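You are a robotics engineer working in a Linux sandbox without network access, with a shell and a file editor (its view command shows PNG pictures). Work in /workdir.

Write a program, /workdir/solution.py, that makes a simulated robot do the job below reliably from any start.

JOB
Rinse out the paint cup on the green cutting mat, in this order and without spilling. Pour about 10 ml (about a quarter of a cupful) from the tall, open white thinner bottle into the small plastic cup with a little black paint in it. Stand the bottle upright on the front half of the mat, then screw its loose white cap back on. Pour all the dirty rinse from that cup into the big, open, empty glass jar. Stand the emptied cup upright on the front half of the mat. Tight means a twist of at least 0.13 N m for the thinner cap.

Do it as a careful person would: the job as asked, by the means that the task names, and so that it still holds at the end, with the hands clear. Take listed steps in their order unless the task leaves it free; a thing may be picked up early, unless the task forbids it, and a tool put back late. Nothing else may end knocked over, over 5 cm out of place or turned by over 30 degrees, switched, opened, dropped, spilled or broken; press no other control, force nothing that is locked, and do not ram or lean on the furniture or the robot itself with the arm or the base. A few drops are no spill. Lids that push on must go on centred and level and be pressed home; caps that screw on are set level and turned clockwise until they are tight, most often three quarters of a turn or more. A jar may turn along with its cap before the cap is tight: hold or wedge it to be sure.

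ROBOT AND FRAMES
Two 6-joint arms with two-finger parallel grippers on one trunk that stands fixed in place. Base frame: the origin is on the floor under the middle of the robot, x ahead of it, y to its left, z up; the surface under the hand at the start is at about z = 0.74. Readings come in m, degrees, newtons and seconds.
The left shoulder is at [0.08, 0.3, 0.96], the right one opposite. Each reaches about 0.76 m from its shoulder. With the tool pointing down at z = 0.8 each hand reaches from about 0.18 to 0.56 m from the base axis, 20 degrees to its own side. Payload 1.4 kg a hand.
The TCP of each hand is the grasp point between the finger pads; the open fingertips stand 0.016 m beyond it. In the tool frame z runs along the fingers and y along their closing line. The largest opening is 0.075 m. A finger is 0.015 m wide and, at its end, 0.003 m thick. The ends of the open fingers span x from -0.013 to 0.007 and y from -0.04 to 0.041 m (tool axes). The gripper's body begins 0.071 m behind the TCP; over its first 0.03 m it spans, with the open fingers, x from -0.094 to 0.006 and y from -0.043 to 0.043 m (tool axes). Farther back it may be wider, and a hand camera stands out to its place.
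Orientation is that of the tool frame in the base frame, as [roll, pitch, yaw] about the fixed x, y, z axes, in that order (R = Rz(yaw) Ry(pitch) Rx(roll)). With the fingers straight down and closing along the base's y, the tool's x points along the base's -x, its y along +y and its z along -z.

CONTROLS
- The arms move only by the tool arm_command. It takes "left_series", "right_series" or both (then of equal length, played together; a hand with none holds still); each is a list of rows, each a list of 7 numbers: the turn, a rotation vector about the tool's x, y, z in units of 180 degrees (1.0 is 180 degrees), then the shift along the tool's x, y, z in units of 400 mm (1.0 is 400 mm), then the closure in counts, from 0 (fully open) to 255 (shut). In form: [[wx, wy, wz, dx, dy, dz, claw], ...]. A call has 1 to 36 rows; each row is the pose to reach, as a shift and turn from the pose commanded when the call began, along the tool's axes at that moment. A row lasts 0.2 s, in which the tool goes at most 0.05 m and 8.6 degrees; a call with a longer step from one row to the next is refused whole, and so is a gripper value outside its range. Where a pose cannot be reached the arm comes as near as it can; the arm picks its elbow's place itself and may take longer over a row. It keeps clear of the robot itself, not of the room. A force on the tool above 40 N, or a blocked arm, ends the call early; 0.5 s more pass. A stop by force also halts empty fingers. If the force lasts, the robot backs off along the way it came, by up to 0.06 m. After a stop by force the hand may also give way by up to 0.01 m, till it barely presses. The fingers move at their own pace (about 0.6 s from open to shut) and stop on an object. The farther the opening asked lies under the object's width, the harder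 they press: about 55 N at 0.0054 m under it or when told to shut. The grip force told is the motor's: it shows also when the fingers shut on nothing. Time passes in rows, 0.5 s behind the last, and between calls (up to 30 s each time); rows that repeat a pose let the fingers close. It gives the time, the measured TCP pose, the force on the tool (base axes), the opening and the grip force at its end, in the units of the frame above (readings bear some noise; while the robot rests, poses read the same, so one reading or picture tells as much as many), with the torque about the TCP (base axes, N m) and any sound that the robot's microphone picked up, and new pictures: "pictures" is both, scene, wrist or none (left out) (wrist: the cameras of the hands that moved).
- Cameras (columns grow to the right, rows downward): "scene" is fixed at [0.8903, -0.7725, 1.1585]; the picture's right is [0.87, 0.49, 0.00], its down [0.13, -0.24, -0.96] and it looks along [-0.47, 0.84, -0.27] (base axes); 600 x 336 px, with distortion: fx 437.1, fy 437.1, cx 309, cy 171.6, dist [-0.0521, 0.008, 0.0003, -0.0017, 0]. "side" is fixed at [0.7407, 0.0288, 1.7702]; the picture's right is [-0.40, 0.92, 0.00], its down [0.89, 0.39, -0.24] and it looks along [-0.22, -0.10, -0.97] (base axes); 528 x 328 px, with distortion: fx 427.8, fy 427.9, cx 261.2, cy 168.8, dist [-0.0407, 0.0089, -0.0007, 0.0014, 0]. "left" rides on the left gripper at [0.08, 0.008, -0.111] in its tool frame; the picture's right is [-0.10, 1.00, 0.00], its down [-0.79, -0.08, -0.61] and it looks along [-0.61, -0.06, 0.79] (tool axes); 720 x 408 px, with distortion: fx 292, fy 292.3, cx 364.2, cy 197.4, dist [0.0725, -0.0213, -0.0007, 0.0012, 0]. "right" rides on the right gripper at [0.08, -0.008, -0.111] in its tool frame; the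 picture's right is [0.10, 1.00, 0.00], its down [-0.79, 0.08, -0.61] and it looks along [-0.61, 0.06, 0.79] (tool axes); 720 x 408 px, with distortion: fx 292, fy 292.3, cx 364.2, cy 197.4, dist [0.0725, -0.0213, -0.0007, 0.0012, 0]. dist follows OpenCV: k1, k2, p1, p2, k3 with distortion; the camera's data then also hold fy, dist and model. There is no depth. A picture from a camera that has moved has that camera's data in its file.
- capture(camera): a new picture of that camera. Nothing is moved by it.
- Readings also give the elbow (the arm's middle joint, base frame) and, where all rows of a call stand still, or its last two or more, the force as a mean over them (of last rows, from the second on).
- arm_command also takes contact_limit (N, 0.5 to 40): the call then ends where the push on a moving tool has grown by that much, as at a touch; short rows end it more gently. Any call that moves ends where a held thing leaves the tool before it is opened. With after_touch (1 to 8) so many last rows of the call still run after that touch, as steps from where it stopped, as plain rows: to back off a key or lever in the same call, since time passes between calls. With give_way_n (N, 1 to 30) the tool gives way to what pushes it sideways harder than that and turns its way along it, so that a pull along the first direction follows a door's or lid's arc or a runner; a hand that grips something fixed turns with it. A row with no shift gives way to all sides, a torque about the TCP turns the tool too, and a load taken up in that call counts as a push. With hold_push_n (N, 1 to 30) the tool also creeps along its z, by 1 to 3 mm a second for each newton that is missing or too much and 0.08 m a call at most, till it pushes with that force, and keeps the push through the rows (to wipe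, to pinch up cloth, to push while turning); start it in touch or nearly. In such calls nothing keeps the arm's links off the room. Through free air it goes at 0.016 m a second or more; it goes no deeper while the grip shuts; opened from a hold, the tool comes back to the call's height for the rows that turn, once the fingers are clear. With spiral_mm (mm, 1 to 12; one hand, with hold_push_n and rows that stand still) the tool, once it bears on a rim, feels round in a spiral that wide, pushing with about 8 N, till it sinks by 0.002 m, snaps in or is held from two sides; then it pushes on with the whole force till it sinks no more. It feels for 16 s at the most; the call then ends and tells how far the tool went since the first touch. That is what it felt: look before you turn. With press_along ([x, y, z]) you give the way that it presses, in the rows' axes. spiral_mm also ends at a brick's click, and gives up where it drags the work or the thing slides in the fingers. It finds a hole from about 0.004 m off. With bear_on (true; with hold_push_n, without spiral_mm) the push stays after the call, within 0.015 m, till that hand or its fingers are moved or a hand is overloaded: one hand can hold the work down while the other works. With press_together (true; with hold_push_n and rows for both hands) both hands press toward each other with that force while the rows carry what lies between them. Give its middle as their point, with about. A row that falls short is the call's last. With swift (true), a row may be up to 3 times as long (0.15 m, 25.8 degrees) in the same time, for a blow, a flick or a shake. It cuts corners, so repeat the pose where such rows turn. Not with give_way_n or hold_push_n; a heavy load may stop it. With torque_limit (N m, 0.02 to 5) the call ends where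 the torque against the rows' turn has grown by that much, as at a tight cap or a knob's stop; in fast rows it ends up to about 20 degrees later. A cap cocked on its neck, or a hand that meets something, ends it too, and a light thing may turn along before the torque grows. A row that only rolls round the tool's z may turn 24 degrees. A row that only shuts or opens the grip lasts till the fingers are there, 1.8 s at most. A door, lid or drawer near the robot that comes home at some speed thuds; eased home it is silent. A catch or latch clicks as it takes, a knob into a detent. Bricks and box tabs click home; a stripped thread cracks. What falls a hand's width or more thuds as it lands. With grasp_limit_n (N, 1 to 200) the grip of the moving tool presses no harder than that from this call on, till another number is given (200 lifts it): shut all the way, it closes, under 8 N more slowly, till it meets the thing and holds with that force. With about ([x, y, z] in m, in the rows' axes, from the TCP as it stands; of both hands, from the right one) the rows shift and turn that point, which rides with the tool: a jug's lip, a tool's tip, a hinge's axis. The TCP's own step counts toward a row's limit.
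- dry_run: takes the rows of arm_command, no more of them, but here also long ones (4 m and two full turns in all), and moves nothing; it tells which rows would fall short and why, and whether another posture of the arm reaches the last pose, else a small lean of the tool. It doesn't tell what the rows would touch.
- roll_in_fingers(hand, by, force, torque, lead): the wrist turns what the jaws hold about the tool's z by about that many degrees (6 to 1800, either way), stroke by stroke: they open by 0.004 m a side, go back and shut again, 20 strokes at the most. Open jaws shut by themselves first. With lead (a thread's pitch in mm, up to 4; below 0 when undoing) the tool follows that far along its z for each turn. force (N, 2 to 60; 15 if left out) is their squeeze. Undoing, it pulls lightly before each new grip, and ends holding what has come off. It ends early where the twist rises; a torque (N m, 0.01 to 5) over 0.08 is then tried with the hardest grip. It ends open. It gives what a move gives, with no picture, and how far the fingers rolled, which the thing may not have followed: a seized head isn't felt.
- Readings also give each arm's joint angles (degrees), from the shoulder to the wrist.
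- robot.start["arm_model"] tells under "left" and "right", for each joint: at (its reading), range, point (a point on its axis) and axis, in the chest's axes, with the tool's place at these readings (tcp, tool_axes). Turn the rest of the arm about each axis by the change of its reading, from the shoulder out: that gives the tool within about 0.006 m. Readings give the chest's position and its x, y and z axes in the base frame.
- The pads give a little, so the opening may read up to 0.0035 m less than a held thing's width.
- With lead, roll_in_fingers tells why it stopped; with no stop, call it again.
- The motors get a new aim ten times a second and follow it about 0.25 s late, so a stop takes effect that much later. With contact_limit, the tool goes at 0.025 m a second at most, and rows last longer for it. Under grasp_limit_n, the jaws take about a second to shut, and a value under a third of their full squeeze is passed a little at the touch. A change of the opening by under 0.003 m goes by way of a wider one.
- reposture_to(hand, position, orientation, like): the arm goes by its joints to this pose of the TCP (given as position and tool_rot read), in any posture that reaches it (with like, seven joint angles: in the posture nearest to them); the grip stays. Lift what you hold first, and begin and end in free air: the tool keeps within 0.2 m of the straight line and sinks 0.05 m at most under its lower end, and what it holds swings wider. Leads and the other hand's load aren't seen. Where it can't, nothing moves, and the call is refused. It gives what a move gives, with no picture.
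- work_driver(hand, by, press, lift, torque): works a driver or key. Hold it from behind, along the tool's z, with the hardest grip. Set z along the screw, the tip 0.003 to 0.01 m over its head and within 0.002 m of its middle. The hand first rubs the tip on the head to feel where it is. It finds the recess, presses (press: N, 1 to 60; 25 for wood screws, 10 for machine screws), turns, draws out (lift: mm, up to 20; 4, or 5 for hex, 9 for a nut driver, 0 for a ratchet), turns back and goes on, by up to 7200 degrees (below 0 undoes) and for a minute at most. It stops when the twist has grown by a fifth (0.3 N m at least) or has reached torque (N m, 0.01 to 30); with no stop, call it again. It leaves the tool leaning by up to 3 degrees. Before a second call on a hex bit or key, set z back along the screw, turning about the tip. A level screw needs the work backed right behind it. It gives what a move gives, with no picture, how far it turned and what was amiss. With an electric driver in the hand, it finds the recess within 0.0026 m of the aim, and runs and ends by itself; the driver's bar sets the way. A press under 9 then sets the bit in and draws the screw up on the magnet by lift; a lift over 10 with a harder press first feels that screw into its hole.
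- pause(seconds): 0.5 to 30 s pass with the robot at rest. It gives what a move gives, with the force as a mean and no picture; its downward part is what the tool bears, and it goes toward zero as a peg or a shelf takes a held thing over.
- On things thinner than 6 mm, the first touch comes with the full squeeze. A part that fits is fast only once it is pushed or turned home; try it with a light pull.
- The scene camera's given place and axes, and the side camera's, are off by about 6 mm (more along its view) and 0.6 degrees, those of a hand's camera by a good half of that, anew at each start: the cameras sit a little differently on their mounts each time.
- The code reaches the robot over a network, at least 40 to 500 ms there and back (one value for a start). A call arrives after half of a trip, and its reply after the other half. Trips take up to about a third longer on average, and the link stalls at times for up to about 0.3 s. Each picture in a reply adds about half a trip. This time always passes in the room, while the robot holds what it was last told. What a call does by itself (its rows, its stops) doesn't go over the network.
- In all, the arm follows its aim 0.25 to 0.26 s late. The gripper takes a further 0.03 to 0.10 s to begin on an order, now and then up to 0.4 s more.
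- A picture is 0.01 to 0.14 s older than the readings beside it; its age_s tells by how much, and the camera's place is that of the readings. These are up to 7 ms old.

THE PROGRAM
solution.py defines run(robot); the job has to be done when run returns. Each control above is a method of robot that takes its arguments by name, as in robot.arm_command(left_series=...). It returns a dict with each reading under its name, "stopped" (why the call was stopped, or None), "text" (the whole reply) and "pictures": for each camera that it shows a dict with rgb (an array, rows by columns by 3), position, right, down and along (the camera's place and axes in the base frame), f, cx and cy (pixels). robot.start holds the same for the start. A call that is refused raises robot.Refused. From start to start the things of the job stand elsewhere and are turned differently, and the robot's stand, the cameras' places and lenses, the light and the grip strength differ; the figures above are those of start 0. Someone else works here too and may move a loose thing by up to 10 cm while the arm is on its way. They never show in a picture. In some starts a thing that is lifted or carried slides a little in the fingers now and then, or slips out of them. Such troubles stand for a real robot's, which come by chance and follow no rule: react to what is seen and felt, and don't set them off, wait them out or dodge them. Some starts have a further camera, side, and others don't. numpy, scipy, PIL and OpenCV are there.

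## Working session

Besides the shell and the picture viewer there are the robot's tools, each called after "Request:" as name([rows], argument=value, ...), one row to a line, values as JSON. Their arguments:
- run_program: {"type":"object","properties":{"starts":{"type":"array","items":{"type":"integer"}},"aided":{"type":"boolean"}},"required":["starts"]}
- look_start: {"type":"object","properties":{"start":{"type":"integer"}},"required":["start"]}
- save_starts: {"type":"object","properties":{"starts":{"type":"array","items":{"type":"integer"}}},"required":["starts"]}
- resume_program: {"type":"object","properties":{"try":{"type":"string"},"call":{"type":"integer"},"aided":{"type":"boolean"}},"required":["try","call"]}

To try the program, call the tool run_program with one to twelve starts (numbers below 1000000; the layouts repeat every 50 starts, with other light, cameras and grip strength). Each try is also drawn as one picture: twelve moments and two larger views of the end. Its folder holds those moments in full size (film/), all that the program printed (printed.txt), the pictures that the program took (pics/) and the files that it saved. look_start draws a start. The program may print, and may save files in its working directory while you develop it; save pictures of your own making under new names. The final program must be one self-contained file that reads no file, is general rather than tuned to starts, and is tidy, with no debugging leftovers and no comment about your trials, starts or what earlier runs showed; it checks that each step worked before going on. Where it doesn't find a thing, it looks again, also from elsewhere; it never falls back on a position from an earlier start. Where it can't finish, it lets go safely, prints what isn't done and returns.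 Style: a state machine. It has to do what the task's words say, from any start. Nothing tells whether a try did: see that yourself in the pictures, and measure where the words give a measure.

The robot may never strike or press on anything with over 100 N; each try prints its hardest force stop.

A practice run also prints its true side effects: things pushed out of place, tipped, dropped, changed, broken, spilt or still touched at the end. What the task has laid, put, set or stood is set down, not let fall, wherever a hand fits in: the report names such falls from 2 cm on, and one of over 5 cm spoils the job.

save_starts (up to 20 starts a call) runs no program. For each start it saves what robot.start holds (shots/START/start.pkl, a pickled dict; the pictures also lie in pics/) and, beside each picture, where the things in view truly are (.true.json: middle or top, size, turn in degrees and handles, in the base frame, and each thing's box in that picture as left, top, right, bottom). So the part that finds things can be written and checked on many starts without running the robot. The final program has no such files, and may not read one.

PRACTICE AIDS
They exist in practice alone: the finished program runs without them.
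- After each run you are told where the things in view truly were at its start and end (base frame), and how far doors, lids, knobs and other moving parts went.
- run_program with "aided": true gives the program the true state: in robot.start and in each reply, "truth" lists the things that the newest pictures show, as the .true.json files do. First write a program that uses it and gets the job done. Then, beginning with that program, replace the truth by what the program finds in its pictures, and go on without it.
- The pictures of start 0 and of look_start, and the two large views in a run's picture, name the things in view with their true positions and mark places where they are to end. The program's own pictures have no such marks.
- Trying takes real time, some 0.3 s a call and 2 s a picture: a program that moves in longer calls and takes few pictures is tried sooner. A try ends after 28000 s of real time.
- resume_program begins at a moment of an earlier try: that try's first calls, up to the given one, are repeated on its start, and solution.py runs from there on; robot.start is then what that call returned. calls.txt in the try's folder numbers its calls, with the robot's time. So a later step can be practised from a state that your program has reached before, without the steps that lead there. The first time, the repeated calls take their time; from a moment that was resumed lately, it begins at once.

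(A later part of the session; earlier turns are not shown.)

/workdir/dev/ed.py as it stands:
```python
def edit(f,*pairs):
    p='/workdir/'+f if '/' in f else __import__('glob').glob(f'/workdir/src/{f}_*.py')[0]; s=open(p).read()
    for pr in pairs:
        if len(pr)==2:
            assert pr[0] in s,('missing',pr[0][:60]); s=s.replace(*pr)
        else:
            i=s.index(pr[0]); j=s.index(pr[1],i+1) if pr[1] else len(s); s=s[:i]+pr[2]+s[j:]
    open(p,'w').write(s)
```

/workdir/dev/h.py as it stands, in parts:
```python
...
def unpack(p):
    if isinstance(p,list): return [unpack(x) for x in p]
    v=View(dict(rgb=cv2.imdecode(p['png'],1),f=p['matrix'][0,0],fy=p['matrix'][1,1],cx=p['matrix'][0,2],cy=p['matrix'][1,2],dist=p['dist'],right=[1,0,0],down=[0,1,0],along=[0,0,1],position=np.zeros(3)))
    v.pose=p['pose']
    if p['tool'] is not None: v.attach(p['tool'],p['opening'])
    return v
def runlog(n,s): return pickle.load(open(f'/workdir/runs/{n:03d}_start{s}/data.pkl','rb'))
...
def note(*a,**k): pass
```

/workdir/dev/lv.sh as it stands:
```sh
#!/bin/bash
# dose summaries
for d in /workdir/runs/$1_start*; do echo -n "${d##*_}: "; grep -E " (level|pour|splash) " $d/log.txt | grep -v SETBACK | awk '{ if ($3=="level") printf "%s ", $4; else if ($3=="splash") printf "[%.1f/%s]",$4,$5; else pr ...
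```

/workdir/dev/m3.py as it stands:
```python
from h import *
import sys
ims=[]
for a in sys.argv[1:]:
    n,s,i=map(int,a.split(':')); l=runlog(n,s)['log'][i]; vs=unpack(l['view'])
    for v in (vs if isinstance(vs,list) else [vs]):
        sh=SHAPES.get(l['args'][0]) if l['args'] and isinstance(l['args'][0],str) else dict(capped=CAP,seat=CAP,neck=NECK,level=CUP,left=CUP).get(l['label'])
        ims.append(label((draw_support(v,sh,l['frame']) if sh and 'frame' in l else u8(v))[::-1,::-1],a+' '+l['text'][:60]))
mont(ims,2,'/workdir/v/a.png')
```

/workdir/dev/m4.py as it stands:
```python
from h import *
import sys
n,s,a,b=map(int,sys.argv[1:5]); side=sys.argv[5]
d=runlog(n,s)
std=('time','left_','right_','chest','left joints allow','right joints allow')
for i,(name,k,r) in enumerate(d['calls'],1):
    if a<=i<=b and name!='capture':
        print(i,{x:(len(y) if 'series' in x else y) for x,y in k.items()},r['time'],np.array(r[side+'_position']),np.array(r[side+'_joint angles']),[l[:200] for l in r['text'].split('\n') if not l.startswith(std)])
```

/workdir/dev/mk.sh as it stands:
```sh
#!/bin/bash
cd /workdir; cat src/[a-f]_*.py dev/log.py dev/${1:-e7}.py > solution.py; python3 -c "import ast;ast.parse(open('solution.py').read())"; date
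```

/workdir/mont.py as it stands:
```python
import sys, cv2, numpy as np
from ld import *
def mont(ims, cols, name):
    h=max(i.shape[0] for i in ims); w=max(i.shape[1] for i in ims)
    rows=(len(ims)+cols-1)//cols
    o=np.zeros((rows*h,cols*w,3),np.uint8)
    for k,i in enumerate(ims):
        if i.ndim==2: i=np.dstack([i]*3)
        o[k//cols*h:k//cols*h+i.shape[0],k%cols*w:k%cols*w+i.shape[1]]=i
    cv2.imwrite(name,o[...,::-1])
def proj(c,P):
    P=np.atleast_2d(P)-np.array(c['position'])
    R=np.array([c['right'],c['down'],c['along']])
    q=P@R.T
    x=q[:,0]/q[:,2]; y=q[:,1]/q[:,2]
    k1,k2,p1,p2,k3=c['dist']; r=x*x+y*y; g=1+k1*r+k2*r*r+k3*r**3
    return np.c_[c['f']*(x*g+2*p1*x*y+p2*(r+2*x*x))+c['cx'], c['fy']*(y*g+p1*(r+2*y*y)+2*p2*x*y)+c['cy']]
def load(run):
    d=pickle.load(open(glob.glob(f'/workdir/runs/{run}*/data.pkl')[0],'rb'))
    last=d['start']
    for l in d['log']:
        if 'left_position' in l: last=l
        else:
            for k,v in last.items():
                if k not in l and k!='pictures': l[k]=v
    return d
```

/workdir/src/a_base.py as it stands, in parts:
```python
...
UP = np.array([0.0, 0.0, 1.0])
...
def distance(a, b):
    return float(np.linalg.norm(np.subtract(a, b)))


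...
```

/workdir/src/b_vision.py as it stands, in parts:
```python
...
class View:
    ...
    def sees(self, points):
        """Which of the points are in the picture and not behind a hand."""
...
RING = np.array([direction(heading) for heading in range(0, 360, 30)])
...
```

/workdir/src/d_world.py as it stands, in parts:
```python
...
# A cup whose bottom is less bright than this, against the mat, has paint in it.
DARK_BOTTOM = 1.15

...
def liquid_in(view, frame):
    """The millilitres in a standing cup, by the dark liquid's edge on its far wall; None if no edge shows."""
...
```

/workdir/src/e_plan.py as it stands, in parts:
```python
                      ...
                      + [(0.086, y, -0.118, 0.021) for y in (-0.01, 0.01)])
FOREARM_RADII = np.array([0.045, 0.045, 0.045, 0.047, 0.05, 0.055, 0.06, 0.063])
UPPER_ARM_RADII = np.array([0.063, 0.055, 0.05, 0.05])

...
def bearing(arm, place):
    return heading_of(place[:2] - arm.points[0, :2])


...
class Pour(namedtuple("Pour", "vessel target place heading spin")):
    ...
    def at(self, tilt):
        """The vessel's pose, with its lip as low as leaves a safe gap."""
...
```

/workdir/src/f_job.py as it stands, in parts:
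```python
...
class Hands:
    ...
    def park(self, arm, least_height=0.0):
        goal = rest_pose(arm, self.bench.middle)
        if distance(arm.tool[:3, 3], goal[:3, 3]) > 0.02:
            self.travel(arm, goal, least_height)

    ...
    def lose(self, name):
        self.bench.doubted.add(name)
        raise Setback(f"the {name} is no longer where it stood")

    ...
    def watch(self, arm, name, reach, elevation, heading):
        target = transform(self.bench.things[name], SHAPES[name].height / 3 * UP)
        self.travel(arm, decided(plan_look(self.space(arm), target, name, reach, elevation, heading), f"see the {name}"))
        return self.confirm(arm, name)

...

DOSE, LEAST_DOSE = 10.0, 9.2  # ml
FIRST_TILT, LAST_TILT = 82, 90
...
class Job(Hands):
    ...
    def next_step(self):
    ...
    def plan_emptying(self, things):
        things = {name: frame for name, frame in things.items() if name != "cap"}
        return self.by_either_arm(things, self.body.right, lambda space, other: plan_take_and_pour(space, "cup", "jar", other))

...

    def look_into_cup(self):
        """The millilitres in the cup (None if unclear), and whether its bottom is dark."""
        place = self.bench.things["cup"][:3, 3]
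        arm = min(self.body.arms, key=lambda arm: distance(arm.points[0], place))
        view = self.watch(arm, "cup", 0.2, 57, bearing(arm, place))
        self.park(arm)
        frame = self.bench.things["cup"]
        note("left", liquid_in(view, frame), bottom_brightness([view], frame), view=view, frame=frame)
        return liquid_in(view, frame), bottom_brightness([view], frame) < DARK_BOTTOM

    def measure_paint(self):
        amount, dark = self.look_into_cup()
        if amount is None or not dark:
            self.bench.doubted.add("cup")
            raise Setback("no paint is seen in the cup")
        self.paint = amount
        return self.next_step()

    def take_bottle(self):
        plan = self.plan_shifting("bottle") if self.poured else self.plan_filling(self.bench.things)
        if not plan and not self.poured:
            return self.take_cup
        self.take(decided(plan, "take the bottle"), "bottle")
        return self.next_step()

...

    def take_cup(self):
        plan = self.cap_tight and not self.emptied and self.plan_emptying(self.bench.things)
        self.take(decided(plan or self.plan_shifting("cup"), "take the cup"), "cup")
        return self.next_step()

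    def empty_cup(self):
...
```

```bash
cd /workdir/dev && cat > n2.py <<'E'
from h import *
def bb(views, frame, pc=15):
    middle = frame[:3, 3]
    disc = np.vstack([middle + radius * RING + 0.005 * UP for radius in (0.004, 0.008, 0.012)])
    return min((np.percentile(view.at(view.smooth, disc)[:, 1],pc) / np.median(view.at(view.smooth, middle + 0.04 * RING)[:, 1]) for view in views if view.sees(middle)),default=np.inf)
R={}
for d in sorted(glob.glob('/workdir/runs/0*_start*')):
    n=int(d.split('/')[-1][:3]); s=int(d.split('start')[-1])
    if n<14: continue
    L=runlog(n,s)['log']
    k=0
    for l in L:
        if l['label']=='things' and 'view' in l and 'things' in l and k<4 and (n,s,l['call'])!=(15,1,217):
            vs=unpack(l['view']); k+=1
            for nm in ('cup','spare cup'):
                if nm in l['things']: R.setdefault(nm,[]).append([bb(vs,l['things'][nm],p) for p in (10,15,25)])
    k=0
    for l in L:
        if l['label']=='left' and 'view' in l and k<4:
            k+=1; R.setdefault('close paint' if n==16 else 'close empty',[]).append([bb([unpack(l['view'])],l['frame'],p) for p in (10,15,25)])
for k,v in R.items(): print(k,len(v),np.min(v,0).round(2),np.max(v,0).round(2))
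E
python3 n2.py; grep -n "things" ../runs/015_start1/log.txt | cut -c1-200
```

```text
cup 37 [0.23 0.27 0.31] [0.63 0.64 0.7 ]
spare cup 39 [0.73 0.74 0.79] [1.43 1.45 1.49]
close empty 3 [0.96 1.03 1.2 ] [1.37 1.67 1.95]
close paint 16 [0.28 0.34 0.53] [0.62 0.88 1.33]
2:1 c2 things bottle [660.4 -3.7] cap [591.1 -89.7] cup [521.4 81.6] spare cup [527.8 -4.1] jar [461.4 -201.4]
42:41 c54 things cap [590.9 -89.9] cup [520.9 80.9] spare cup [527.6 -4.6] jar [461.3 -201.7]
153:152 c217 things cup [528.0 -4.1] spare cup [527.6 -4.6] jar [461.6 -201.5] bottle [458.6 -16.3]
161:160 c237 things cup [521.0 81.8] spare cup [527.6 -4.6] jar [461.4 -201.3] bottle [458.2 -16.5]
169:168 c257 things cup [521.2 81.8] spare cup [527.9 -4.2] jar [461.3 -201.6] bottle [458.2 -16.2]
177:176 c277 things cup [521.2 81.8] spare cup [528.0 -4.1] jar [461.5 -201.3] bottle [458.5 -16.4]
185:184 c297 things cup [521.2 81.8] spare cup [528.0 -4.1] jar [461.3 -201.3] bottle [458.1 -16.4]
193:192 c317 things cup [521.2 81.7] spare cup [527.9 -4.2] jar [461.2 -201.6] bottle [458.2 -16.3]
201:200 c337 things cup [528.0 -4.1] spare cup [527.9 -4.2] jar [461.5 -201.3] bottle [458.6 -16.4]
209:208 c357 things cup [528.0 -4.1] spare cup [527.9 -4.2] jar [461.4 -201.3] bottle [458.2 -16.4]
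217:216 c377 things cup [521.2 81.7] spare cup [527.9 -4.2] jar [461.2 -201.5] bottle [458.2 -16.2]
225:224 c397 things cup [521.2 81.7] spare cup [528.0 -4.1] jar [461.5 -201.3] bottle [458.6 -16.4]
```

```bash
cd /workdir/dev && cat > x.py <<'E'
from ed import *
edit('d',("DARK_BOTTOM = 1.15","DARK_BOTTOM = 1.0"))
edit('f',
('    def look_into_cup(self):','    def take_bottle(self):','''    def look_into_cup(self):
        """The millilitres in the cup, seen from close by."""
        place = self.bench.things["cup"][:3, 3]
        arm = min(self.body.arms, key=lambda arm: distance(arm.points[0], place))
        view = self.watch(arm, "cup", 0.2, 57, bearing(arm, place))
        self.park(arm)
        note("left", liquid_in(view, self.bench.things["cup"]), view=view, frame=self.bench.things["cup"])
        return liquid_in(view, self.bench.things["cup"]) or 0.0

    def check_paint_cup(self):
        """Makes sure that the cup is the one with the paint; gives the millilitres in it."""
        amount = self.look_into_cup()
        if amount < DREGS:
            self.lose("cup")
        return amount

    def measure_paint(self):
        self.paint = self.check_paint_cup()
        return self.next_step()

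'''),
('DOSE, LEAST_DOSE = 10.0, 9.2  # ml','DOSE, LEAST_DOSE, DREGS = 10.0, 9.2, 0.8  # ml'),
('''        amount, dark = self.look_into_cup()
        self.emptied = not (dark and amount)
''','''        self.emptied = self.look_into_cup() < DREGS
'''),
('''    def take_cup(self):
        plan = self.cap_tight and not self.emptied and self.plan_emptying(self.bench.things)
''','''    def take_cup(self):
        if not self.emptied:
            self.check_paint_cup()
        plan = self.cap_tight and not self.emptied and self.plan_emptying(self.bench.things)
'''))
edit('e',("FOREARM_RADII = np.array([0.045, 0.045, 0.045, 0.047, 0.05, 0.055, 0.06, 0.063])\nUPPER_ARM_RADII = np.array([0.063, 0.055, 0.05, 0.05])",
 "FOREARM_RADII = np.array([0.045, 0.045, 0.045, 0.047, 0.053, 0.06, 0.068, 0.072])\nUPPER_ARM_RADII = np.array([0.072, 0.06, 0.05, 0.05])"))
E
python3 x.py; ./mk.sh
```

```text
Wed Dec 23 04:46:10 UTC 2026
```

Request:
run_program(starts=[1,7])

```text
start 1: the program ran to its end; ended at 529 s after 210 calls; force stops 0; side effects: none; picture: runs/017_start1/film.png
truly, at the start (base frame, m): thinner bottle middle [0.659, -0.004, 0.831], turned 104.0 degrees; paint cup middle [0.52, 0.081, 0.761], turned -19.0 degrees; green cutting mat top [0.54, -0.1, 0.742], turned -90.0 degrees; waste jar middle [0.46, -0.202, 0.788], turned 94.0 degrees; spare airbrush middle [0.516, 0.452, 0.829], turned -68.0 degrees; spare airbrush middle [0.548, -0.418, 0.82], turned 162.0 degrees; spare airbrush holder middle [0.517, 0.438, 0.793], turned -90.0 degrees; pipette middle [0.535, -0.143, 0.746], turned 88.0 degrees; spare airbrush middle [0.595, -0.418, 0.82], turned 162.0 degrees; bottle cap middle [0.622, 0.414, 0.868], turned -90.0 degrees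; airbrush cup lid middle [0.464, 0.098, 0.745], turned -90.0 degrees; water bottle middle [0.622, 0.414, 0.807], turned -90.0 degrees; cotton wad middle [0.625, -0.256, 0.75]; spare airbrush middle [0.646, -0.418, 0.82], turned 162.0 degrees; paint cap middle [0.677, -0.361, 0.788], turned -142.0 degrees; acrylic thinner bottle middle [0.65, 0.465, 0.827], turned -82.0 degrees
truly, at the end (base frame, m): thinner bottle middle [0.458, -0.029, 0.831], turned 136.0 degrees; paint cup middle [0.604, -0.146, 0.761], turned 53.0 degrees; green cutting mat top [0.54, -0.1, 0.742], turned -90.0 degrees; waste jar middle [0.46, -0.202, 0.788], turned 94.0 degrees; thinner cap middle [0.458, -0.029, 0.915], turned -29.0 degrees; spare airbrush middle [0.548, -0.418, 0.82], turned 162.0 degrees; spare airbrush middle [0.516, 0.452, 0.829], turned -68.0 degrees; spare airbrush middle [0.595, -0.418, 0.82], turned 162.0 degrees; spare airbrush holder middle [0.517, 0.438, 0.793], turned -90.0 degrees; pipette bulb middle [0.533, -0.202, 0.754], slid to -0.0 (shut 0.0, open 0.005); bottle cap middle [0.622, 0.414, 0.868], turned -90.0 degrees; pipette middle [0.535, -0.143, 0.746], turned 88.0 degrees; airbrush cup lid middle [0.464, 0.098, 0.745], turned -90.0 degrees; airbrush middle [0.495, -0.608, 0.827], turned -76.0 degrees; spare airbrush middle [0.646, -0.418, 0.82], turned 162.0 degrees; airbrush holder middle [0.473, -0.596, 0.791], turned -90.0 degrees
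truly, parts that move: beige stick's clip lever turns from 0 (shut) to 20 (open) degrees: -0 at the start, -0 to -0 on the way, -0 at the end; pipette bulb slides from 0 (shut) to 5 (open) mm: -0 at the start, -0 to -0 on the way, -0 at the end; red clamp lever turns from 0 (shut) to 40 (open) degrees: -0 at the start, -0 to -0 on the way, -0 at the end; grey clamp lever turns from 0 (shut) to 40 (open) degrees: -0 at the start, -0 to -0 on the way, -0 at the end; grey clamp lever turns from 0 (shut) to 40 (open) degrees: -0 at the start, -0 to -0 on the way, -0 at the end; grey clamp lever turns from 0 (shut) to 40 (open) degrees: -0 at the start, -0 to -0 on the way, -0 at the end; silver stick's clip lever turns from 0 (shut) to 20 (open) degrees: -0 at the start, -0 to -0 on the way, -0 at the end; grey clamp lever turns from 0 (shut) to 40 (open) degrees: -0 at the start, -0 to -0 on the way, -0 at the end
All steps are done.

start 7: the program ran to its end; ended at 812 s after 344 calls; force stops 0; side effects: none; picture: runs/017_start7/film.png
truly, at the start (base frame, m): thinner bottle middle [0.702, -0.059, 0.831], turned 108.0 degrees; paint cup middle [0.57, 0.061, 0.761], turned 62.0 degrees; green cutting mat top [0.59, -0.15, 0.742], turned -90.0 degrees; waste jar middle [0.499, -0.17, 0.788], turned -38.0 degrees; spare airbrush middle [0.566, 0.402, 0.829], turned -68.0 degrees; spare airbrush holder middle [0.567, 0.388, 0.793], turned -90.0 degrees; pipette bulb middle [0.583, -0.252, 0.754], slid to -0.0 (shut 0.0, open 0.005); pipette middle [0.585, -0.193, 0.746], turned 88.0 degrees; spare airbrush middle [0.598, -0.468, 0.82], turned 162.0 degrees; bottle cap middle [0.672, 0.364, 0.868], turned -90.0 degrees; water bottle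 middle [0.672, 0.364, 0.807], turned -90.0 degrees; spare airbrush middle [0.645, -0.468, 0.82], turned 162.0 degrees; cotton wad middle [0.675, -0.306, 0.75]; airbrush cup lid middle [0.514, 0.048, 0.745], turned -90.0 degrees; thinner cap middle [0.64, -0.14, 0.75], turned -90.0 degrees; bottle cap middle [0.7, 0.415, 0.908], turned -82.0 degrees
truly, at the end (base frame, m): thinner bottle middle [0.503, -0.046, 0.831], turned 79.0 degrees; paint cup middle [0.501, -0.269, 0.761], turned 116.0 degrees; green cutting mat top [0.59, -0.15, 0.742], turned -90.0 degrees; waste jar middle [0.499, -0.17, 0.788], turned -38.0 degrees; thinner cap middle [0.503, -0.046, 0.915], turned -79.0 degrees; spare airbrush middle [0.566, 0.402, 0.829], turned -68.0 degrees; spare airbrush middle [0.598, -0.468, 0.82], turned 162.0 degrees; spare airbrush holder middle [0.567, 0.388, 0.793], turned -90.0 degrees; pipette middle [0.585, -0.193, 0.746], turned 88.0 degrees; spare airbrush middle [0.645, -0.468, 0.82], turned 162.0 degrees; bottle cap middle [0.672, 0.364, 0.868], turned -90.0 degrees
truly, parts that move: pipette bulb slides from 0 (shut) to 5 (open) mm: -0 at the start, -0 to -0 on the way, -0 at the end; beige stick's clip lever turns from 0 (shut) to 20 (open) degrees: -0 at the start, -0 to -0 on the way, -0 at the end; red clamp lever turns from 0 (shut) to 40 (open) degrees: -0 at the start, -0 to -0 on the way, -0 at the end; grey clamp lever turns from 0 (shut) to 40 (open) degrees: -0 at the start, -0 to -0 on the way, -0 at the end; silver stick's clip lever turns from 0 (shut) to 20 (open) degrees: -0 at the start, -0 to -0 on the way, -0 at the end; grey clamp lever turns from 0 (shut) to 40 (open) degrees: -0 at the start, -0 to -0 on the way, -0 at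 the end; grey clamp lever turns from 0 (shut) to 40 (open) degrees: -0 at the start, -0 to -0 on the way, -0 at the end; grey clamp lever turns from 0 (shut) to 40 (open) degrees: -0 at the start, -0 to -0 on the way, -0 at the end
pour_thinner: the right arm fell short
pour_thinner: the level in the cup is not clear
steady_bottle: the bottle is no longer where it stood
steady_bottle: the bottle is no longer where it stood
steady_bottle: the bottle is no longer where it stood
steady_bottle: the bottle is no longer where it stood
steady_bottle: the bottle is no longer where it stood
All steps are done.
```

```bash
cd /workdir; dev/lv.sh 017; cut -c1-150 runs/017_start1/log.txt | grep -v -E " (settle|splash|level) "
```

```text
start1: | (250,104) 3.25 [82.0/0]3.09 [82.6/0]3.57 [82.9/0]3.57 [83.5/0]3.65 [84.0/0]3.25 [84.5/0]3.25 [85.1/0]3.65 [85.5/0]4.46 [85.8/0]4.70 [86.2/0]6.72 [86.4/0]9.11 [86.5/0]12.50 [86.5/0]13.59 
start7: | (130,-113) 4.05 [82.0/0]3.97 [82.6/0]4.29 [83.0/0]4.13 [83.5/0]3.97 [84.1/0]| (130,-114) 4.05 [82.0/0]3.89 [82.6/0]3.81 [83.1/0]3.97 [83.6/0]3.97 [84.1/0]3.97 [84.7/0]2.39 | (120,-114) 3.57 [82.0/0]3.65 [82.5/0]3.57 [83.0/0]3.65 [83.5/0]3.81 [83.9/0]3.41 [84.5/0]3.09 [85.1/0]3.25 [85.5/0]6.21 [85.7/0]7.95 [85.9/0]8.57 [86.2/0]11.35 [86.3/0]15.31 
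0 c0 STATE first_survey 0.34
1 c2 things bottle [660.2 -3.8] cap [590.9 -89.8] cup [521.3 81.5] spare cup [527.7 -4.1] jar [461.3 -201.6]
2 c4 STATE measure_paint 9.62
3 c6 confirm cup True 0.90 [0.17 0.05 -0.00]
4 c7 left 3.73
5 c7 STATE take_bottle 9.89
6 c9 confirm bottle True 0.72 [-0.02 0.95 0.67]
7 c11 confirm bottle False 0.48 [1.8 -0.4 1.3]
8 c12 second bottle True 0.61 [-0.9 -1.2 -0.0]
10 c14 confirm bottle False 0.64 [-0.62 0.29 0.41]
11 c15 grasped bottle 59.40
12 c17 grip bottle 0.62 59.40 [-0.89 0.62 0.34 -0.03 -0.45 0.15] [0.62 0.62 0.41 0.42 0.31 0.29 0.32]
13 c18 STATE pour_thinner 19.63
14 c22 grip bottle 0.73 59.40 [0.24 -0.05 -0.56 -0.01 0.10 0.05] [0.73 0.73 0.73 0.41 0.40 0.35 0.35]
15 c24 grip bottle 0.82 59.40 [-0.12 -0.07 -0.15 0.00 0.01 -0.01] [0.82 0.82 0.82 0.45 0.46 0.44 0.44]
16 c26 confirm cup True 0.87 [0.05 -0.41 0.08]
17 c26 pour (250, 103.6945266175504) 3.73
19 c28 grip bottle 0.82 59.40 [-0.05 -0.04 0.08 0.00 -0.04 -0.01] [0.82 0.82 0.82 0.41 0.46 0.42 0.44]
22 c31 grip bottle 0.84 59.40 [-0.35 0.03 -0.27 0.00 -0.00 -0.01] [0.84 0.84 0.84 0.51 0.47 0.44 0.41]
25 c34 grip bottle 0.83 59.40 [0.09 -0.07 0.01 -0.00 0.02 0.00] [0.83 0.83 0.82 0.49 0.46 0.44 0.42]
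28 c37 grip bottle 0.82 59.40 [-0.09 0.03 0.06 0.01 -0.05 -0.04] [0.82 0.82 0.82 0.47 0.45 0.43 0.40]
31 c40 grip bottle 0.83 59.40 [0.06 -0.04 -0.04 -0.01 0.03 0.03] [0.83 0.83 0.84 0.49 0.46 0.44 0.45]
34 c43 grip bottle 0.82 59.40 [-0.05 -0.06 0.16 0.01 -0.08 -0.04] [0.82 0.82 0.82 0.46 0.45 0.42 0.39]
37 c46 grip bottle 0.82 59.40 [-0.03 -0.02 -0.07 0.00 0.03 -0.01] [0.82 0.82 0.82 0.49 0.46 0.42 0.42]
40 c49 grip bottle 0.83 59.40 [-0.01 0.04 -0.01 -0.00 -0.00 0.01] [0.83 0.83 0.83 0.50 0.43 0.44 0.42]
43 c52 grip bottle 0.81 59.40 [0.05 -0.09 0.06 0.01 -0.02 -0.02] [0.81 0.81 0.81 0.49 0.46 0.43 0.44]
46 c55 grip bottle 0.82 59.40 [-0.13 0.03 -0.01 0.00 -0.04 -0.01] [0.82 0.82 0.82 0.49 0.43 0.42 0.42]
49 c58 grip bottle 0.83 59.40 [0.09 -0.00 -0.02 -0.01 0.03 0.03] [0.83 0.83 0.83 0.49 0.46 0.44 0.42]
52 c61 grip bottle 0.81 59.40 [-0.13 -0.04 0.07 0.01 -0.06 -0.04] [0.81 0.81 0.81 0.50 0.43 0.39 0.40]
55 c64 grip bottle 0.81 59.40 [0.04 -0.01 0.07 0.00 -0.03 -0.01] [0.81 0.81 0.81 0.43 0.44 0.41 0.41]
58 c69 grip bottle 0.58 59.40 [-1.7 -1.1 2.9 0.1 -1.1 -0.4] [0.58 0.58 0.61 0.46 0.33 0.33 0.31]
59 c69 STATE stand_bottle 24.82
60 c70 site bottle [456.0 -24.0]
61 c72 grip bottle 0.54 59.40 [1.3 1.1 -2.1 -0.1 0.8 0.4] [0.54 0.55 0.55 0.39 0.27 0.28 0.29]
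62 c73 down [-1.9 2.7 5.2] 0.86 [0.4 1.2 0.6]
63 c74 down [1.2 -0.7 1.2] 0.43 [-3.0 3.1 1.8]
64 c75 down [2.2 -2.1 0.4] 0.82 [-2.5 3.2 3.7]
65 c78 confirm bottle False 0.48 [-0.46 0.16 0.46]
66 c79 second bottle True 0.62 [-1.3 -0.4 0.5]
67 c80 STATE take_cap 41.41
68 c82 confirm cap True 0.70 [0.13 0.06 0.34]
69 c84 confirm cap True 0.75 [-0.54 -0.17 0.40]
71 c86 confirm cap True 0.76 [0.51 0.18 0.15]
72 c87 grasped cap 29.20
73 c89 grip cap 0.70 29.20 [-0.27 -0.73 -0.34 0.38 0.07 -0.20] [0.70 0.68]
74 c90 STATE steady_bottle 42.36
75 c93 confirm bottle True 0.63 [-0.12 0.57 0.46]
76 c95 confirm bottle False 0.43 [-1.1 -0.6 -0.1]
77 c96 second bottle True 0.48 [-0.67 -0.46 0.76]
80 c99 confirm bottle False 0.36 [0.15 0.72 0.25]
81 c100 second bottle True 0.44 [1.00 0.20 0.58]
82 c101 grasped bottle 58.80
83 c103 grip cap 0.63 29.20 [0.5 0.5 -0.2 -0.2 2.4 0.1] [0.63 0.63]
84 c105 grip cap 0.54 29.20 [0.8 0.1 -0.6 0.0 1.5 -0.0] [0.54 0.54]
85 c105 neck 0.47 [0.8 -2.0 0.0] [0.28 0.21 0.47] [True, True]
86 c105 STATE set_cap_on 43.48
88 c107 steer [0.62 0.26] 184.38 -0.90
89 c108 steer [0.53 0.32] 184.36 -1.30
90 c109 steer [0.14 0.13] 184.43 -1.40
91 c111 steer [-1.1 -1.4] 178.81 4.10
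92 c112 steer [-1.2 -1.5] 178.75 0.90
93 c113 steer [-1.2 -1.5] 178.70 1.90
94 c114 steer [-1.2 -1.4] 178.67 3.00
95 c115 steer [-1.3 -1.2] 178.59 2.00
96 c116 steer [-1.1 -1.1] 178.28 5.00
97 c117 steer [-1.5 -1.9] 178.79 2.60
98 c118 steer [-1.5 -1.5] 178.32 2.80
99 c119 steer [-1.6 -0.7] 178.20 2.40
100 c120 steer [1.0 1.4] 177.00 5.50
101 c121 steer [0.9 1.4] 177.33 2.20
102 c122 steer [0.9 1.2] 177.07 4.20
103 c123 steer [0.35 0.03] 177.58 3.10
104 c123 steer [1.3 3.2] 177.58 3.10
105 c124 steer [1.4 2.0] 174.33 2.10
106 c124 felt [-1.4 -2.0 174.3]
107 c126 grip cap 0.49 29.20 [0.1 0.2 -0.1 -0.5 2.7 0.3] [0.49 0.49]
108 c126 seat [-0.5 -3.0 169.4] 2.95 [6.2 3.6 4.9]
109 c127 stroke 59.31 [0.2 -0.2 177.7] 0.11 -0.14
110 c128 STATE tighten_cap 43.74
112 c132 grasped cap 29.80
113 c133 stroke 119.01 [-0.2 -0.2 171.1] 0.09 -0.03
115 c137 grasped cap 29.40
116 c138 stroke 178.68 [0.5 -0.3 171.8] 0.03 -0.01
118 c142 grasped cap 29.40
119 c143 stroke 238.54 [-0.2 -0.6 170.7] 0.14 -0.03
121 c147 grasped cap 29.60
122 c148 stroke 298.09 [0.5 -0.4 172.3] 0.09 -0.04
124 c152 grasped cap 29.40
125 c153 stroke 356.74 [-0.0 -0.5 171.2] 0.27 -0.18
127 c157 grasped cap 29.60
128 c158 stop stopped in row 3 
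129 c158 stroke 359.21 [1.3 -1.3 171.0] -0.15 0.12
131 c162 grasped cap 29.40
132 c163 stop stopped in row 4 
133 c163 stroke 362.99 [1.1 -1.4 172.6] -0.13 0.12
134 c169 STATE take_cup 44.19
135 c171 confirm cup True 0.90 [-0.14 0.44 0.04]
136 c172 left 14.19
137 c174 confirm cup True 0.88 [-0.36 -0.20 0.18]
138 c176 confirm cup True 0.85 [0.40 0.15 -0.21]
140 c178 confirm cup True 0.66 [1.1 -0.1 -0.3]
141 c179 grasped cup 41.40
142 c181 grip cup 0.61 41.40 [-0.6 0.7 1.2 -0.5 -0.0 0.5] [0.61 0.61 0.56]
143 c182 STATE empty_cup 45.52
144 c185 grip cup 0.51 41.40 [0.10 -0.04 0.80 0.24 0.85 -0.28] [0.51 0.54 0.54]
145 c186 confirm jar True 0.35 [-0.1 -1.1 -0.3]
146 c187 second jar True 0.54 [-1.5 -0.7 0.1]
147 c189 grip cup 0.65 41.40 [-0.50 -0.12 -0.21 -0.10 -0.79 0.11] [0.65 0.67 0.67]
148 c191 grip cup 0.68 41.40 [-0.56 0.25 -0.33 -0.14 -0.39 0.16] [0.68 0.63 0.68]
149 c194 grip cup 0.66 41.40 [-0.56 -0.08 -0.02 0.02 -0.10 -0.02] [0.66 0.66 0.66]
150 c195 STATE stand_cup 46.78
151 c196 site cup [606.0 -144.0]
152 c198 grip cup 0.63 41.40 [-0.05 -0.10 0.39 -0.01 0.14 0.01] [0.63 0.63 0.63]
153 c199 down [-2.6 1.2 7.0] 0.52 [-2.2 0.3 1.1]
154 c200 down [-0.1 2.0 -0.0] 0.35 [6.0 0.6 0.6]
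155 c201 down [1.1 1.3 -0.8] 0.55 [-6.9 0.9 1.2]
156 c204 confirm cup True 0.85 [-1.2 -2.0 -0.4]
157 c205 STATE inspect 47.47
158 c207 confirm cup True 0.88 [-0.20 -0.48 0.03]
159 c208 left 0.00
```

```bash
cd /workdir && cut -c1-130 runs/017_start7/log.txt | grep -v -E " (settle|splash|stroke|stop|grasped) " | head -150
```

```text
0 c0 STATE first_survey 0.33
1 c2 things bottle [703.2 -58.0] cap [640.7 -139.1] cup [571.0 62.2] spare cup [577.4 -53.4] jar [500.0 -168.9]
2 c4 STATE measure_paint 9.62
3 c6 confirm cup True 0.91 [0.14 0.04 -0.02]
4 c7 left 3.73
5 c7 STATE take_bottle 9.89
6 c9 confirm bottle True 0.60 [-0.35 -0.30 0.52]
7 c11 confirm bottle False 0.48 [-2.4 -1.7 -0.2]
8 c12 second bottle True 0.81 [0.01 -0.25 0.10]
11 c15 confirm bottle False 0.38 [1.8 0.8 -0.9]
12 c16 second bottle True 0.78 [2.1 1.5 0.1]
14 c19 grip bottle 0.44 60.10 [0.2 -1.2 -0.3 0.2 0.0 -0.8] [0.44 0.45 0.45 0.31 0.29 0.28 0.28]
15 c20 STATE pour_thinner 22.86
16 c24 grip bottle 0.49 60.10 [-0.59 0.66 0.95 -0.07 -0.32 0.30] [0.49 0.49 0.49 0.34 0.33 0.30 0.27]
17 c26 grip bottle 0.55 60.10 [0.22 0.14 -0.49 -0.02 0.23 0.11] [0.55 0.55 0.55 0.38 0.38 0.38 0.42]
18 c28 confirm cup True 0.93 [0.06 0.22 -0.00]
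19 c28 pour (130, -113.0227216026769) 3.73
20 c29 level 4.05 63.72
21 c30 grip bottle 0.55 60.10 [0.13 -0.10 -0.05 0.01 -0.01 -0.04] [0.55 0.55 0.56 0.37 0.38 0.38 0.43]
23 c32 level 3.97 64.72
24 c33 grip bottle 0.56 60.10 [-0.41 -0.12 -0.25 0.00 0.01 -0.00] [0.56 0.56 0.56 0.38 0.40 0.37 0.42]
26 c35 level 4.29 64.38
27 c36 grip bottle 0.56 60.10 [0.11 0.12 -0.07 -0.00 0.01 0.01] [0.56 0.56 0.56 0.40 0.38 0.38 0.42]
29 c38 level 4.13 64.31
30 c39 grip bottle 0.56 60.10 [-0.03 -0.04 0.02 -0.01 0.01 0.03] [0.56 0.56 0.56 0.39 0.38 0.38 0.42]
32 c41 level 3.97 64.45
33 c42 grip bottle 0.58 59.80 [-2.5 1.0 10.2 -0.1 -5.8 0.4] [0.58 0.58 0.58 0.40 0.42 0.41 0.41]
35 c43 SETBACK the right arm fell short
36 c43 STATE recover 27.51
37 c46 STATE survey 27.57
38 c52 things cap [640.6 -139.1] cup [571.0 62.2] spare cup [577.3 -53.2] jar [499.8 -168.6]
39 c52 STATE pour_thinner 33.54
40 c56 grip bottle 0.52 58.90 [-1.0 0.3 3.5 -0.0 -3.1 0.2] [0.52 0.52 0.52 0.35 0.36 0.37 0.33]
41 c58 grip bottle 0.56 58.90 [0.37 -0.34 0.02 0.08 -0.14 -0.22] [0.56 0.56 0.56 0.41 0.42 0.39 0.40]
42 c60 confirm cup True 0.93 [0.14 0.28 -0.02]
43 c60 pour (130, -113.55416067048884) 3.73
44 c61 level 4.05 64.35
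45 c62 grip bottle 0.56 58.90 [-0.02 -0.01 0.13 0.01 -0.09 -0.01] [0.56 0.56 0.56 0.39 0.42 0.39 0.40]
47 c64 level 3.89 64.18
48 c65 grip bottle 0.55 58.90 [-0.43 0.08 0.23 -0.03 -0.08 0.07] [0.55 0.55 0.55 0.38 0.41 0.40 0.41]
50 c67 level 3.81 64.38
51 c68 grip bottle 0.55 58.90 [0.13 -0.08 -0.21 0.01 0.16 -0.02] [0.55 0.55 0.55 0.40 0.40 0.39 0.40]
53 c70 level 3.97 64.42
54 c71 grip bottle 0.55 58.90 [-0.04 0.07 0.15 -0.01 -0.06 0.03] [0.55 0.55 0.55 0.38 0.41 0.38 0.40]
56 c73 level 3.97 64.26
57 c74 grip bottle 0.54 58.90 [0.06 -0.11 -0.04 0.02 -0.02 -0.06] [0.54 0.54 0.54 0.40 0.40 0.39 0.40]
59 c76 level 3.97 64.45
60 c77 grip bottle 0.56 58.80 [-1.7 0.4 4.2 -0.1 -2.4 0.2] [0.56 0.56 0.56 0.40 0.39 0.39 0.35]
62 c79 level 2.39 64.29
63 c79 SETBACK the level in the cup is not clear
64 c79 STATE recover 37.68
65 c81 STATE survey 37.73
66 c87 things cap [640.9 -139.0] cup [570.8 62.6] spare cup [577.5 -53.2] jar [499.9 -168.7]
67 c87 STATE pour_thinner 43.59
68 c91 grip bottle 0.49 58.80 [-0.59 0.31 0.64 -0.06 -0.36 0.13] [0.49 0.49 0.48 0.36 0.37 0.34 0.34]
69 c93 grip bottle 0.58 58.80 [0.44 -0.40 -0.14 0.11 -0.01 -0.25] [0.58 0.58 0.58 0.41 0.36 0.36 0.37]
70 c95 confirm cup True 0.93 [0.38 0.09 -0.01]
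71 c95 pour (120, -113.61508726089714) 3.73
72 c96 level 3.57 64.00
73 c97 grip bottle 0.57 58.80 [-0.08 0.05 0.19 -0.01 -0.08 0.02] [0.57 0.57 0.42 0.41 0.37 0.36 0.38]
75 c99 level 3.65 64.55
76 c100 grip bottle 0.58 58.80 [-0.26 -0.01 0.00 0.00 -0.17 0.00] [0.58 0.58 0.54 0.41 0.36 0.33 0.39]
78 c102 level 3.57 64.55
79 c103 grip bottle 0.58 58.80 [0.00 -0.00 0.19 -0.00 -0.02 0.00] [0.58 0.58 0.57 0.42 0.34 0.37 0.39]
81 c105 level 3.65 64.59
82 c106 grip bottle 0.58 58.80 [-0.13 -0.02 0.09 -0.01 -0.09 0.01] [0.58 0.58 0.58 0.42 0.38 0.36 0.40]
84 c108 level 3.81 64.48
85 c109 grip bottle 0.58 58.80 [0.01 -0.01 0.07 0.01 -0.04 -0.01] [0.58 0.58 0.58 0.42 0.41 0.36 0.40]
87 c111 level 3.41 64.52
88 c112 grip bottle 0.57 58.80 [-0.12 0.06 0.17 -0.02 -0.09 0.05] [0.57 0.57 0.57 0.42 0.37 0.35 0.39]
90 c114 level 3.09 64.40
91 c115 grip bottle 0.58 58.80 [-0.00 -0.06 0.08 0.01 -0.02 -0.03] [0.58 0.58 0.58 0.41 0.38 0.36 0.39]
93 c117 level 3.25 64.67
94 c118 grip bottle 0.58 58.80 [-0.15 0.06 0.12 -0.02 -0.11 0.05] [0.58 0.58 0.58 0.42 0.36 0.32 0.40]
96 c120 level 6.21 64.50
97 c121 grip bottle 0.57 58.80 [0.06 -0.06 -0.02 0.02 0.01 -0.05] [0.57 0.57 0.57 0.41 0.37 0.33 0.38]
99 c123 level 7.95 64.29
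100 c124 grip bottle 0.57 58.80 [-0.04 0.07 0.17 -0.01 -0.06 0.03] [0.57 0.57 0.57 0.41 0.40 0.33 0.39]
102 c126 level 8.57 64.61
103 c127 grip bottle 0.57 58.80 [0.15 -0.20 -0.26 0.03 0.08 -0.06] [0.57 0.57 0.56 0.42 0.39 0.36 0.39]
105 c129 level 11.35 64.56
106 c130 grip bottle 0.57 58.80 [-0.25 0.17 0.43 -0.02 -0.20 0.05] [0.57 0.57 0.57 0.41 0.37 0.33 0.37]
108 c132 level 15.31 64.68
109 c135 grip bottle 0.49 58.70 [2.2 -0.2 7.5 0.0 -3.4 -0.0] [0.41 0.49 0.49 0.49 0.34 0.32 0.33]
110 c135 STATE stand_bottle 49.15
111 c136 site bottle [504.0 -42.0]
112 c138 grip bottle 0.50 58.70 [0.00 -0.03 0.11 0.02 0.10 -0.03] [0.50 0.49 0.37 0.38 0.29 0.29 0.30]
113 c139 down [-1.0 0.2 6.5] 0.21 [-1.1 0.3 -0.8]
114 c140 down [1.2 1.5 0.9] 0.35 [1.0 1.1 1.1]
115 c141 down [2.0 2.3 -0.1] 0.64 [-0.5 0.1 3.4]
116 c144 confirm bottle False 0.49 [0.25 -0.05 0.89]
117 c145 second bottle True 0.72 [-0.61 -0.95 0.33]
118 c146 STATE take_cap 59.19
119 c148 confirm cap True 0.82 [0.01 -0.37 0.26]
120 c150 confirm cap True 0.80 [-0.13 -0.08 0.18]
124 c154 confirm cap True 0.65 [0.18 0.23 -0.04]
126 c157 grip cap 0.61 29.30 [1.0 0.1 -1.7 1.1 1.5 -0.8] [0.61 0.61]
127 c158 STATE steady_bottle 60.15
128 c161 confirm bottle True 0.60 [-0.95 -0.88 0.37]
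129 c163 confirm bottle False 0.36 [-1.0 0.6 0.6]
130 c164 second bottle True 0.43 [2.2 -0.5 0.2]
131 c164 SETBACK the bottle is no longer where it stood
132 c164 STATE recover 60.80
133 c166 STATE survey 60.85
134 c170 things cup [570.4 63.2] spare cup [577.5 -53.2] jar [499.5 -168.8] bottle [505.4 -40.9]
135 c170 STATE steady_bottle 67.61
136 c173 confirm bottle True 0.61 [-0.14 0.29 0.39]
137 c175 confirm bottle False 0.35 [-1.4 0.7 0.4]
138 c176 second bottle True 0.40 [1.5 0.2 0.6]
139 c176 SETBACK the bottle is no longer where it stood
140 c176 STATE recover 68.17
141 c178 STATE survey 68.22
142 c184 things cup [570.9 62.3] spare cup [577.5 -53.2] jar [499.8 -168.7] bottle [505.3 -40.7]
143 c184 STATE steady_bottle 75.06
144 c187 confirm bottle True 0.61 [0.05 0.11 0.37]
145 c189 confirm bottle False 0.36 [-1.2 0.5 0.3]
146 c190 second bottle True 0.42 [1.5 0.0 0.4]
147 c190 SETBACK the bottle is no longer where it stood
148 c190 STATE recover 75.66
149 c192 STATE survey 75.71
150 c198 things cup [570.8 62.5] spare cup [577.5 -53.2] jar [499.9 -168.8] bottle [505.1 -40.8]
151 c198 STATE steady_bottle 82.90
152 c201 confirm bottle True 0.60 [0.21 0.10 0.28]
153 c203 confirm bottle False 0.36 [-1.8 0.7 -0.1]
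154 c204 second bottle True 0.42 [1.9 -0.3 0.2]
155 c204 SETBACK the bottle is no longer where it stood
156 c204 STATE recover 83.49
157 c206 STATE survey 83.54
158 c210 things cup [570.3 63.3] spare cup [577.5 -53.2] jar [499.6 -168.9] bottle [505.5 -40.9]
159 c210 STATE steady_bottle 90.63
160 c213 confirm bottle True 0.61 [-0.25 0.32 0.41]
161 c215 confirm bottle False 0.36 [-1.6 0.5 0.3]
162 c216 second bottle True 0.41 [1.5 0.0 0.4]
163 c216 SETBACK the bottle is no longer where it stood
164 c216 STATE recover 91.22
165 c218 STATE survey 91.27
166 c224 things cup [570.9 62.3] spare cup [577.5 -53.2] jar [499.8 -168.7] bottle [505.3 -40.7]
167 c224 STATE steady_bottle 98.31
168 c227 confirm bottle True 0.60 [-0.00 0.14 0.40]
169 c229 confirm bottle False 0.36 [-1.6 0.7 0.4]
170 c230 second bottle True 0.46 [2.2 0.1 0.5]
173 c233 confirm bottle False 0.38 [-1.8 -0.3 0.1]
174 c234 second bottle True 0.44 [4.1 -0.9 0.4]
176 c237 grip cap 0.64 29.30 [-0.29 -0.09 0.86 -0.07 0.39 0.06] [0.64 0.64]
177 c239 grip cap 0.49 29.10 [0.7 -0.1 -1.3 -0.2 1.0 0.2] [0.49 0.50]
178 c239 neck 0.49 [3.5 -0.9 0.0] [0.48 0.38 -0.11] [True, True]
179 c239 STATE set_cap_on 99.51
181 c241 steer [0.85 0.20] 185.31 2.60
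182 c242 steer [0.91 0.15] 185.21 1.60
183 c243 steer [0.70 0.98] 183.01 -1.00
```

```bash
cd /workdir && cut -c1-130 runs/017_start7/log.txt | grep -v -E " (settle|splash|grasped) " | sed -n '151,260p' | grep -v -E " (grip|confirm) cup"; cd dev; python3 m4.py 17 7 41 44 right | cut -c1-400; ls -l --time-style=full-iso ../runs/017_start1 ../runs/017_start7 | head -30
```

```text
184 c244 steer [0.81 -0.53] 181.88 -2.00
185 c245 steer [0.43 -0.73] 182.07 0.50
186 c246 steer [-0.20 0.33] 181.91 0.30
187 c248 steer [-2.3 -1.5] 178.37 3.00
188 c249 steer [-2.3 -1.3] 178.31 2.00
189 c250 steer [-2.3 -1.3] 178.30 3.20
190 c251 steer [-1.6 -0.9] 178.19 0.20
191 c252 steer [-1.5 -0.9] 177.89 0.50
192 c253 steer [-1.5 -1.0] 177.95 3.60
193 c254 steer [-1.7 -1.8] 177.85 1.40
194 c255 steer [-1.3 -1.7] 177.70 4.30
195 c256 steer [2.0 0.9] 176.38 0.90
196 c257 steer [2.0 1.2] 171.65 0.30
197 c257 felt [-3.1 -3.1 171.6]
198 c259 grip cap 0.45 29.10 [-0.0 0.1 0.1 -0.4 1.6 0.3] [0.45 0.46]
199 c259 seat [-0.4 -4.3 169.5] 1.77 [4.0 2.1 4.8]
200 c260 stroke 59.34 [1.8 -1.0 177.7] 0.07 -0.02
201 c261 STATE tighten_cap 99.76
204 c266 stroke 119.06 [0.3 -1.6 172.1] 0.12 -0.03
207 c271 stroke 179.05 [0.2 -2.5 171.6] 0.13 -0.06
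210 c276 stroke 238.99 [1.5 -2.4 172.4] 0.11 -0.02
214 c282 stroke 298.82 [-0.5 -2.5 170.8] 0.06 -0.04
217 c287 stroke 357.75 [1.2 -2.8 172.4] 0.28 -0.17
220 c292 stop stopped in row 3 
221 c292 stroke 359.70 [-0.6 -1.6 171.0] -0.13 0.16
224 c297 stop stopped in row 3 
225 c297 stroke 361.92 [-0.5 -0.1 171.4] 0.11 -0.08
226 c303 STATE take_cup 100.18
228 c306 left 15.31
236 c317 STATE empty_cup 101.89
238 c320 confirm jar True 0.35 [0.10 0.07 0.03]
239 c321 second jar True 0.53 [-2.1 1.0 -0.1]
243 c329 STATE stand_cup 103.53
244 c330 site cup [504.0 -267.0]
246 c333 down [0.2 0.5 8.4] 0.40 [-1.6 0.3 1.5]
247 c334 down [0.4 1.1 -0.5] 0.27 [0.0 -1.1 1.5]
248 c335 down [0.6 1.2 -0.7] 0.41 [-0.3 0.1 2.8]
250 c339 STATE inspect 103.98
252 c342 left 0.00
43 {'right_series': 27} 104.9 [0.6109 0.0173 0.8219] [ 35.6  56.9   0.   76.   -0.5  96.7 -87.7] ['right hand out of reach, approached as far as the arm can: row 11 (row 11: the arm would meet the other arm; short by 0.003 m and 3.0 degrees)']
44 {'right_series': 7} 107.0 [0.6145 0.0183 0.8496] [ 31.9  53.5   0.   72.4   7.2  82.8 -80. ] []
../runs/017_start1:
total 34628
-rw-r--r-- 1 agent agent     4597 1970-01-01 00:00:00.000000000 +0000 calls.txt
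-rw-r--r-- 1 agent agent 33754809 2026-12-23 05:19:28.262229964 +0000 data.pkl
drwxr-xr-x 2 agent agent     4096 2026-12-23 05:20:09.626231476 +0000 film
-rw-r--r-- 1 agent agent  1570827 1970-01-01 00:00:00.000000000 +0000 film.png
-rw-r--r-- 1 agent agent     7595 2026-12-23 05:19:28.253413838 +0000 log.txt
drwxr-xr-x 2 agent agent     4096 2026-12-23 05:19:28.188772172 +0000 pics
-rw-r--r-- 1 agent agent       20 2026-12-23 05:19:28.246229964 +0000 printed.txt
-rw-r--r-- 1 agent agent   100086 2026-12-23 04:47:08.006345716 +0000 solution.py

../runs/017_start7:
total 58848
-rw-r--r-- 1 agent agent     7555 1970-01-01 00:00:00.000000000 +0000 calls.txt
-rw-r--r-- 1 agent agent 58537469 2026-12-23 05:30:41.930254586 +0000 data.pkl
drwxr-xr-x 2 agent agent     4096 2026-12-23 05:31:39.326256684 +0000 film
-rw-r--r-- 1 agent agent  1570293 1970-01-01 00:00:00.000000000 +0000 film.png
-rw-r--r-- 1 agent agent    12391 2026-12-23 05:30:41.908942125 +0000 log.txt
drwxr-xr-x 2 agent agent    12288 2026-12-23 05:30:41.851147298 +0000 pics
-rw-r--r-- 1 agent agent      377 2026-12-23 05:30:41.902254585 +0000 printed.txt
-rw-r--r-- 1 agent agent   100086 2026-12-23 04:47:09.032353244 +0000 solution.py
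```

```bash
cd /workdir/dev && rm -f ../v/a.png; python3 m3.py 17:7:128 17:7:129 17:7:130 17:7:173 17:7:11 17:1:79
```

```text
Traceback (most recent call last):
  File "/workdir/dev/m3.py", line 5, in <module>
    n,s,i=map(int,a.split(':')); l=runlog(n,s)['log'][i]; vs=unpack(l['view'])
                                                                    ~^^^^^^^^
KeyError: 'view'
```

View /workdir/v/a.png

```text
The path /workdir/v/a.png does not exist. Please provide a valid path.
```

```bash
cd /workdir/dev && grep -n -E "^(128|129|130|173|11) " ../runs/017_start7/log.txt | cut -c1-80; python3 - <<'E'
from h import *
L=runlog(17,7)['log']
for i in (11,128,129,130,173): print(i,L[i]['text'][:50],list(L[i]))
L=runlog(17,1)['log']
for i in (79,): print(i,L[i]['text'][:50],list(L[i]))
E
```

```text
12:11 c15 confirm bottle False 0.38 [1.8 0.8 -0.9]
129:128 c161 confirm bottle True 0.60 [-0.95 -0.88 0.37]
130:129 c163 confirm bottle False 0.36 [-1.0 0.6 0.6]
131:130 c164 second bottle True 0.43 [2.2 -0.5 0.2]
174:173 c233 confirm bottle False 0.38 [-1.8 -0.3 0.1]
11 confirm bottle False 0.38 [1.8 0.8 -0.9] ['label', 'args', 'text', 'call', 'view', 'frame']
128 confirm bottle True 0.60 [-0.95 -0.88 0.37] ['label', 'args', 'text', 'call', 'view', 'frame']
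129 confirm bottle False 0.36 [-1.0 0.6 0.6] ['label', 'args', 'text', 'call', 'view', 'frame']
130 second bottle True 0.43 [2.2 -0.5 0.2] ['label', 'args', 'text', 'call', 'view', 'frame']
173 confirm bottle False 0.38 [-1.8 -0.3 0.1] ['label', 'args', 'text', 'call', 'view', 'frame']
79 settle [0.8 -1.7 0.7] [-0.19 -0.24 -0.04] ['label', 'args', 'text', 'call']
```

```bash
cd /workdir/dev && rm -f ../v/a.png; python3 m3.py 17:7:128 17:7:129 17:7:130 17:7:173 17:7:11 17:1:80
```

```text
(no output)
```

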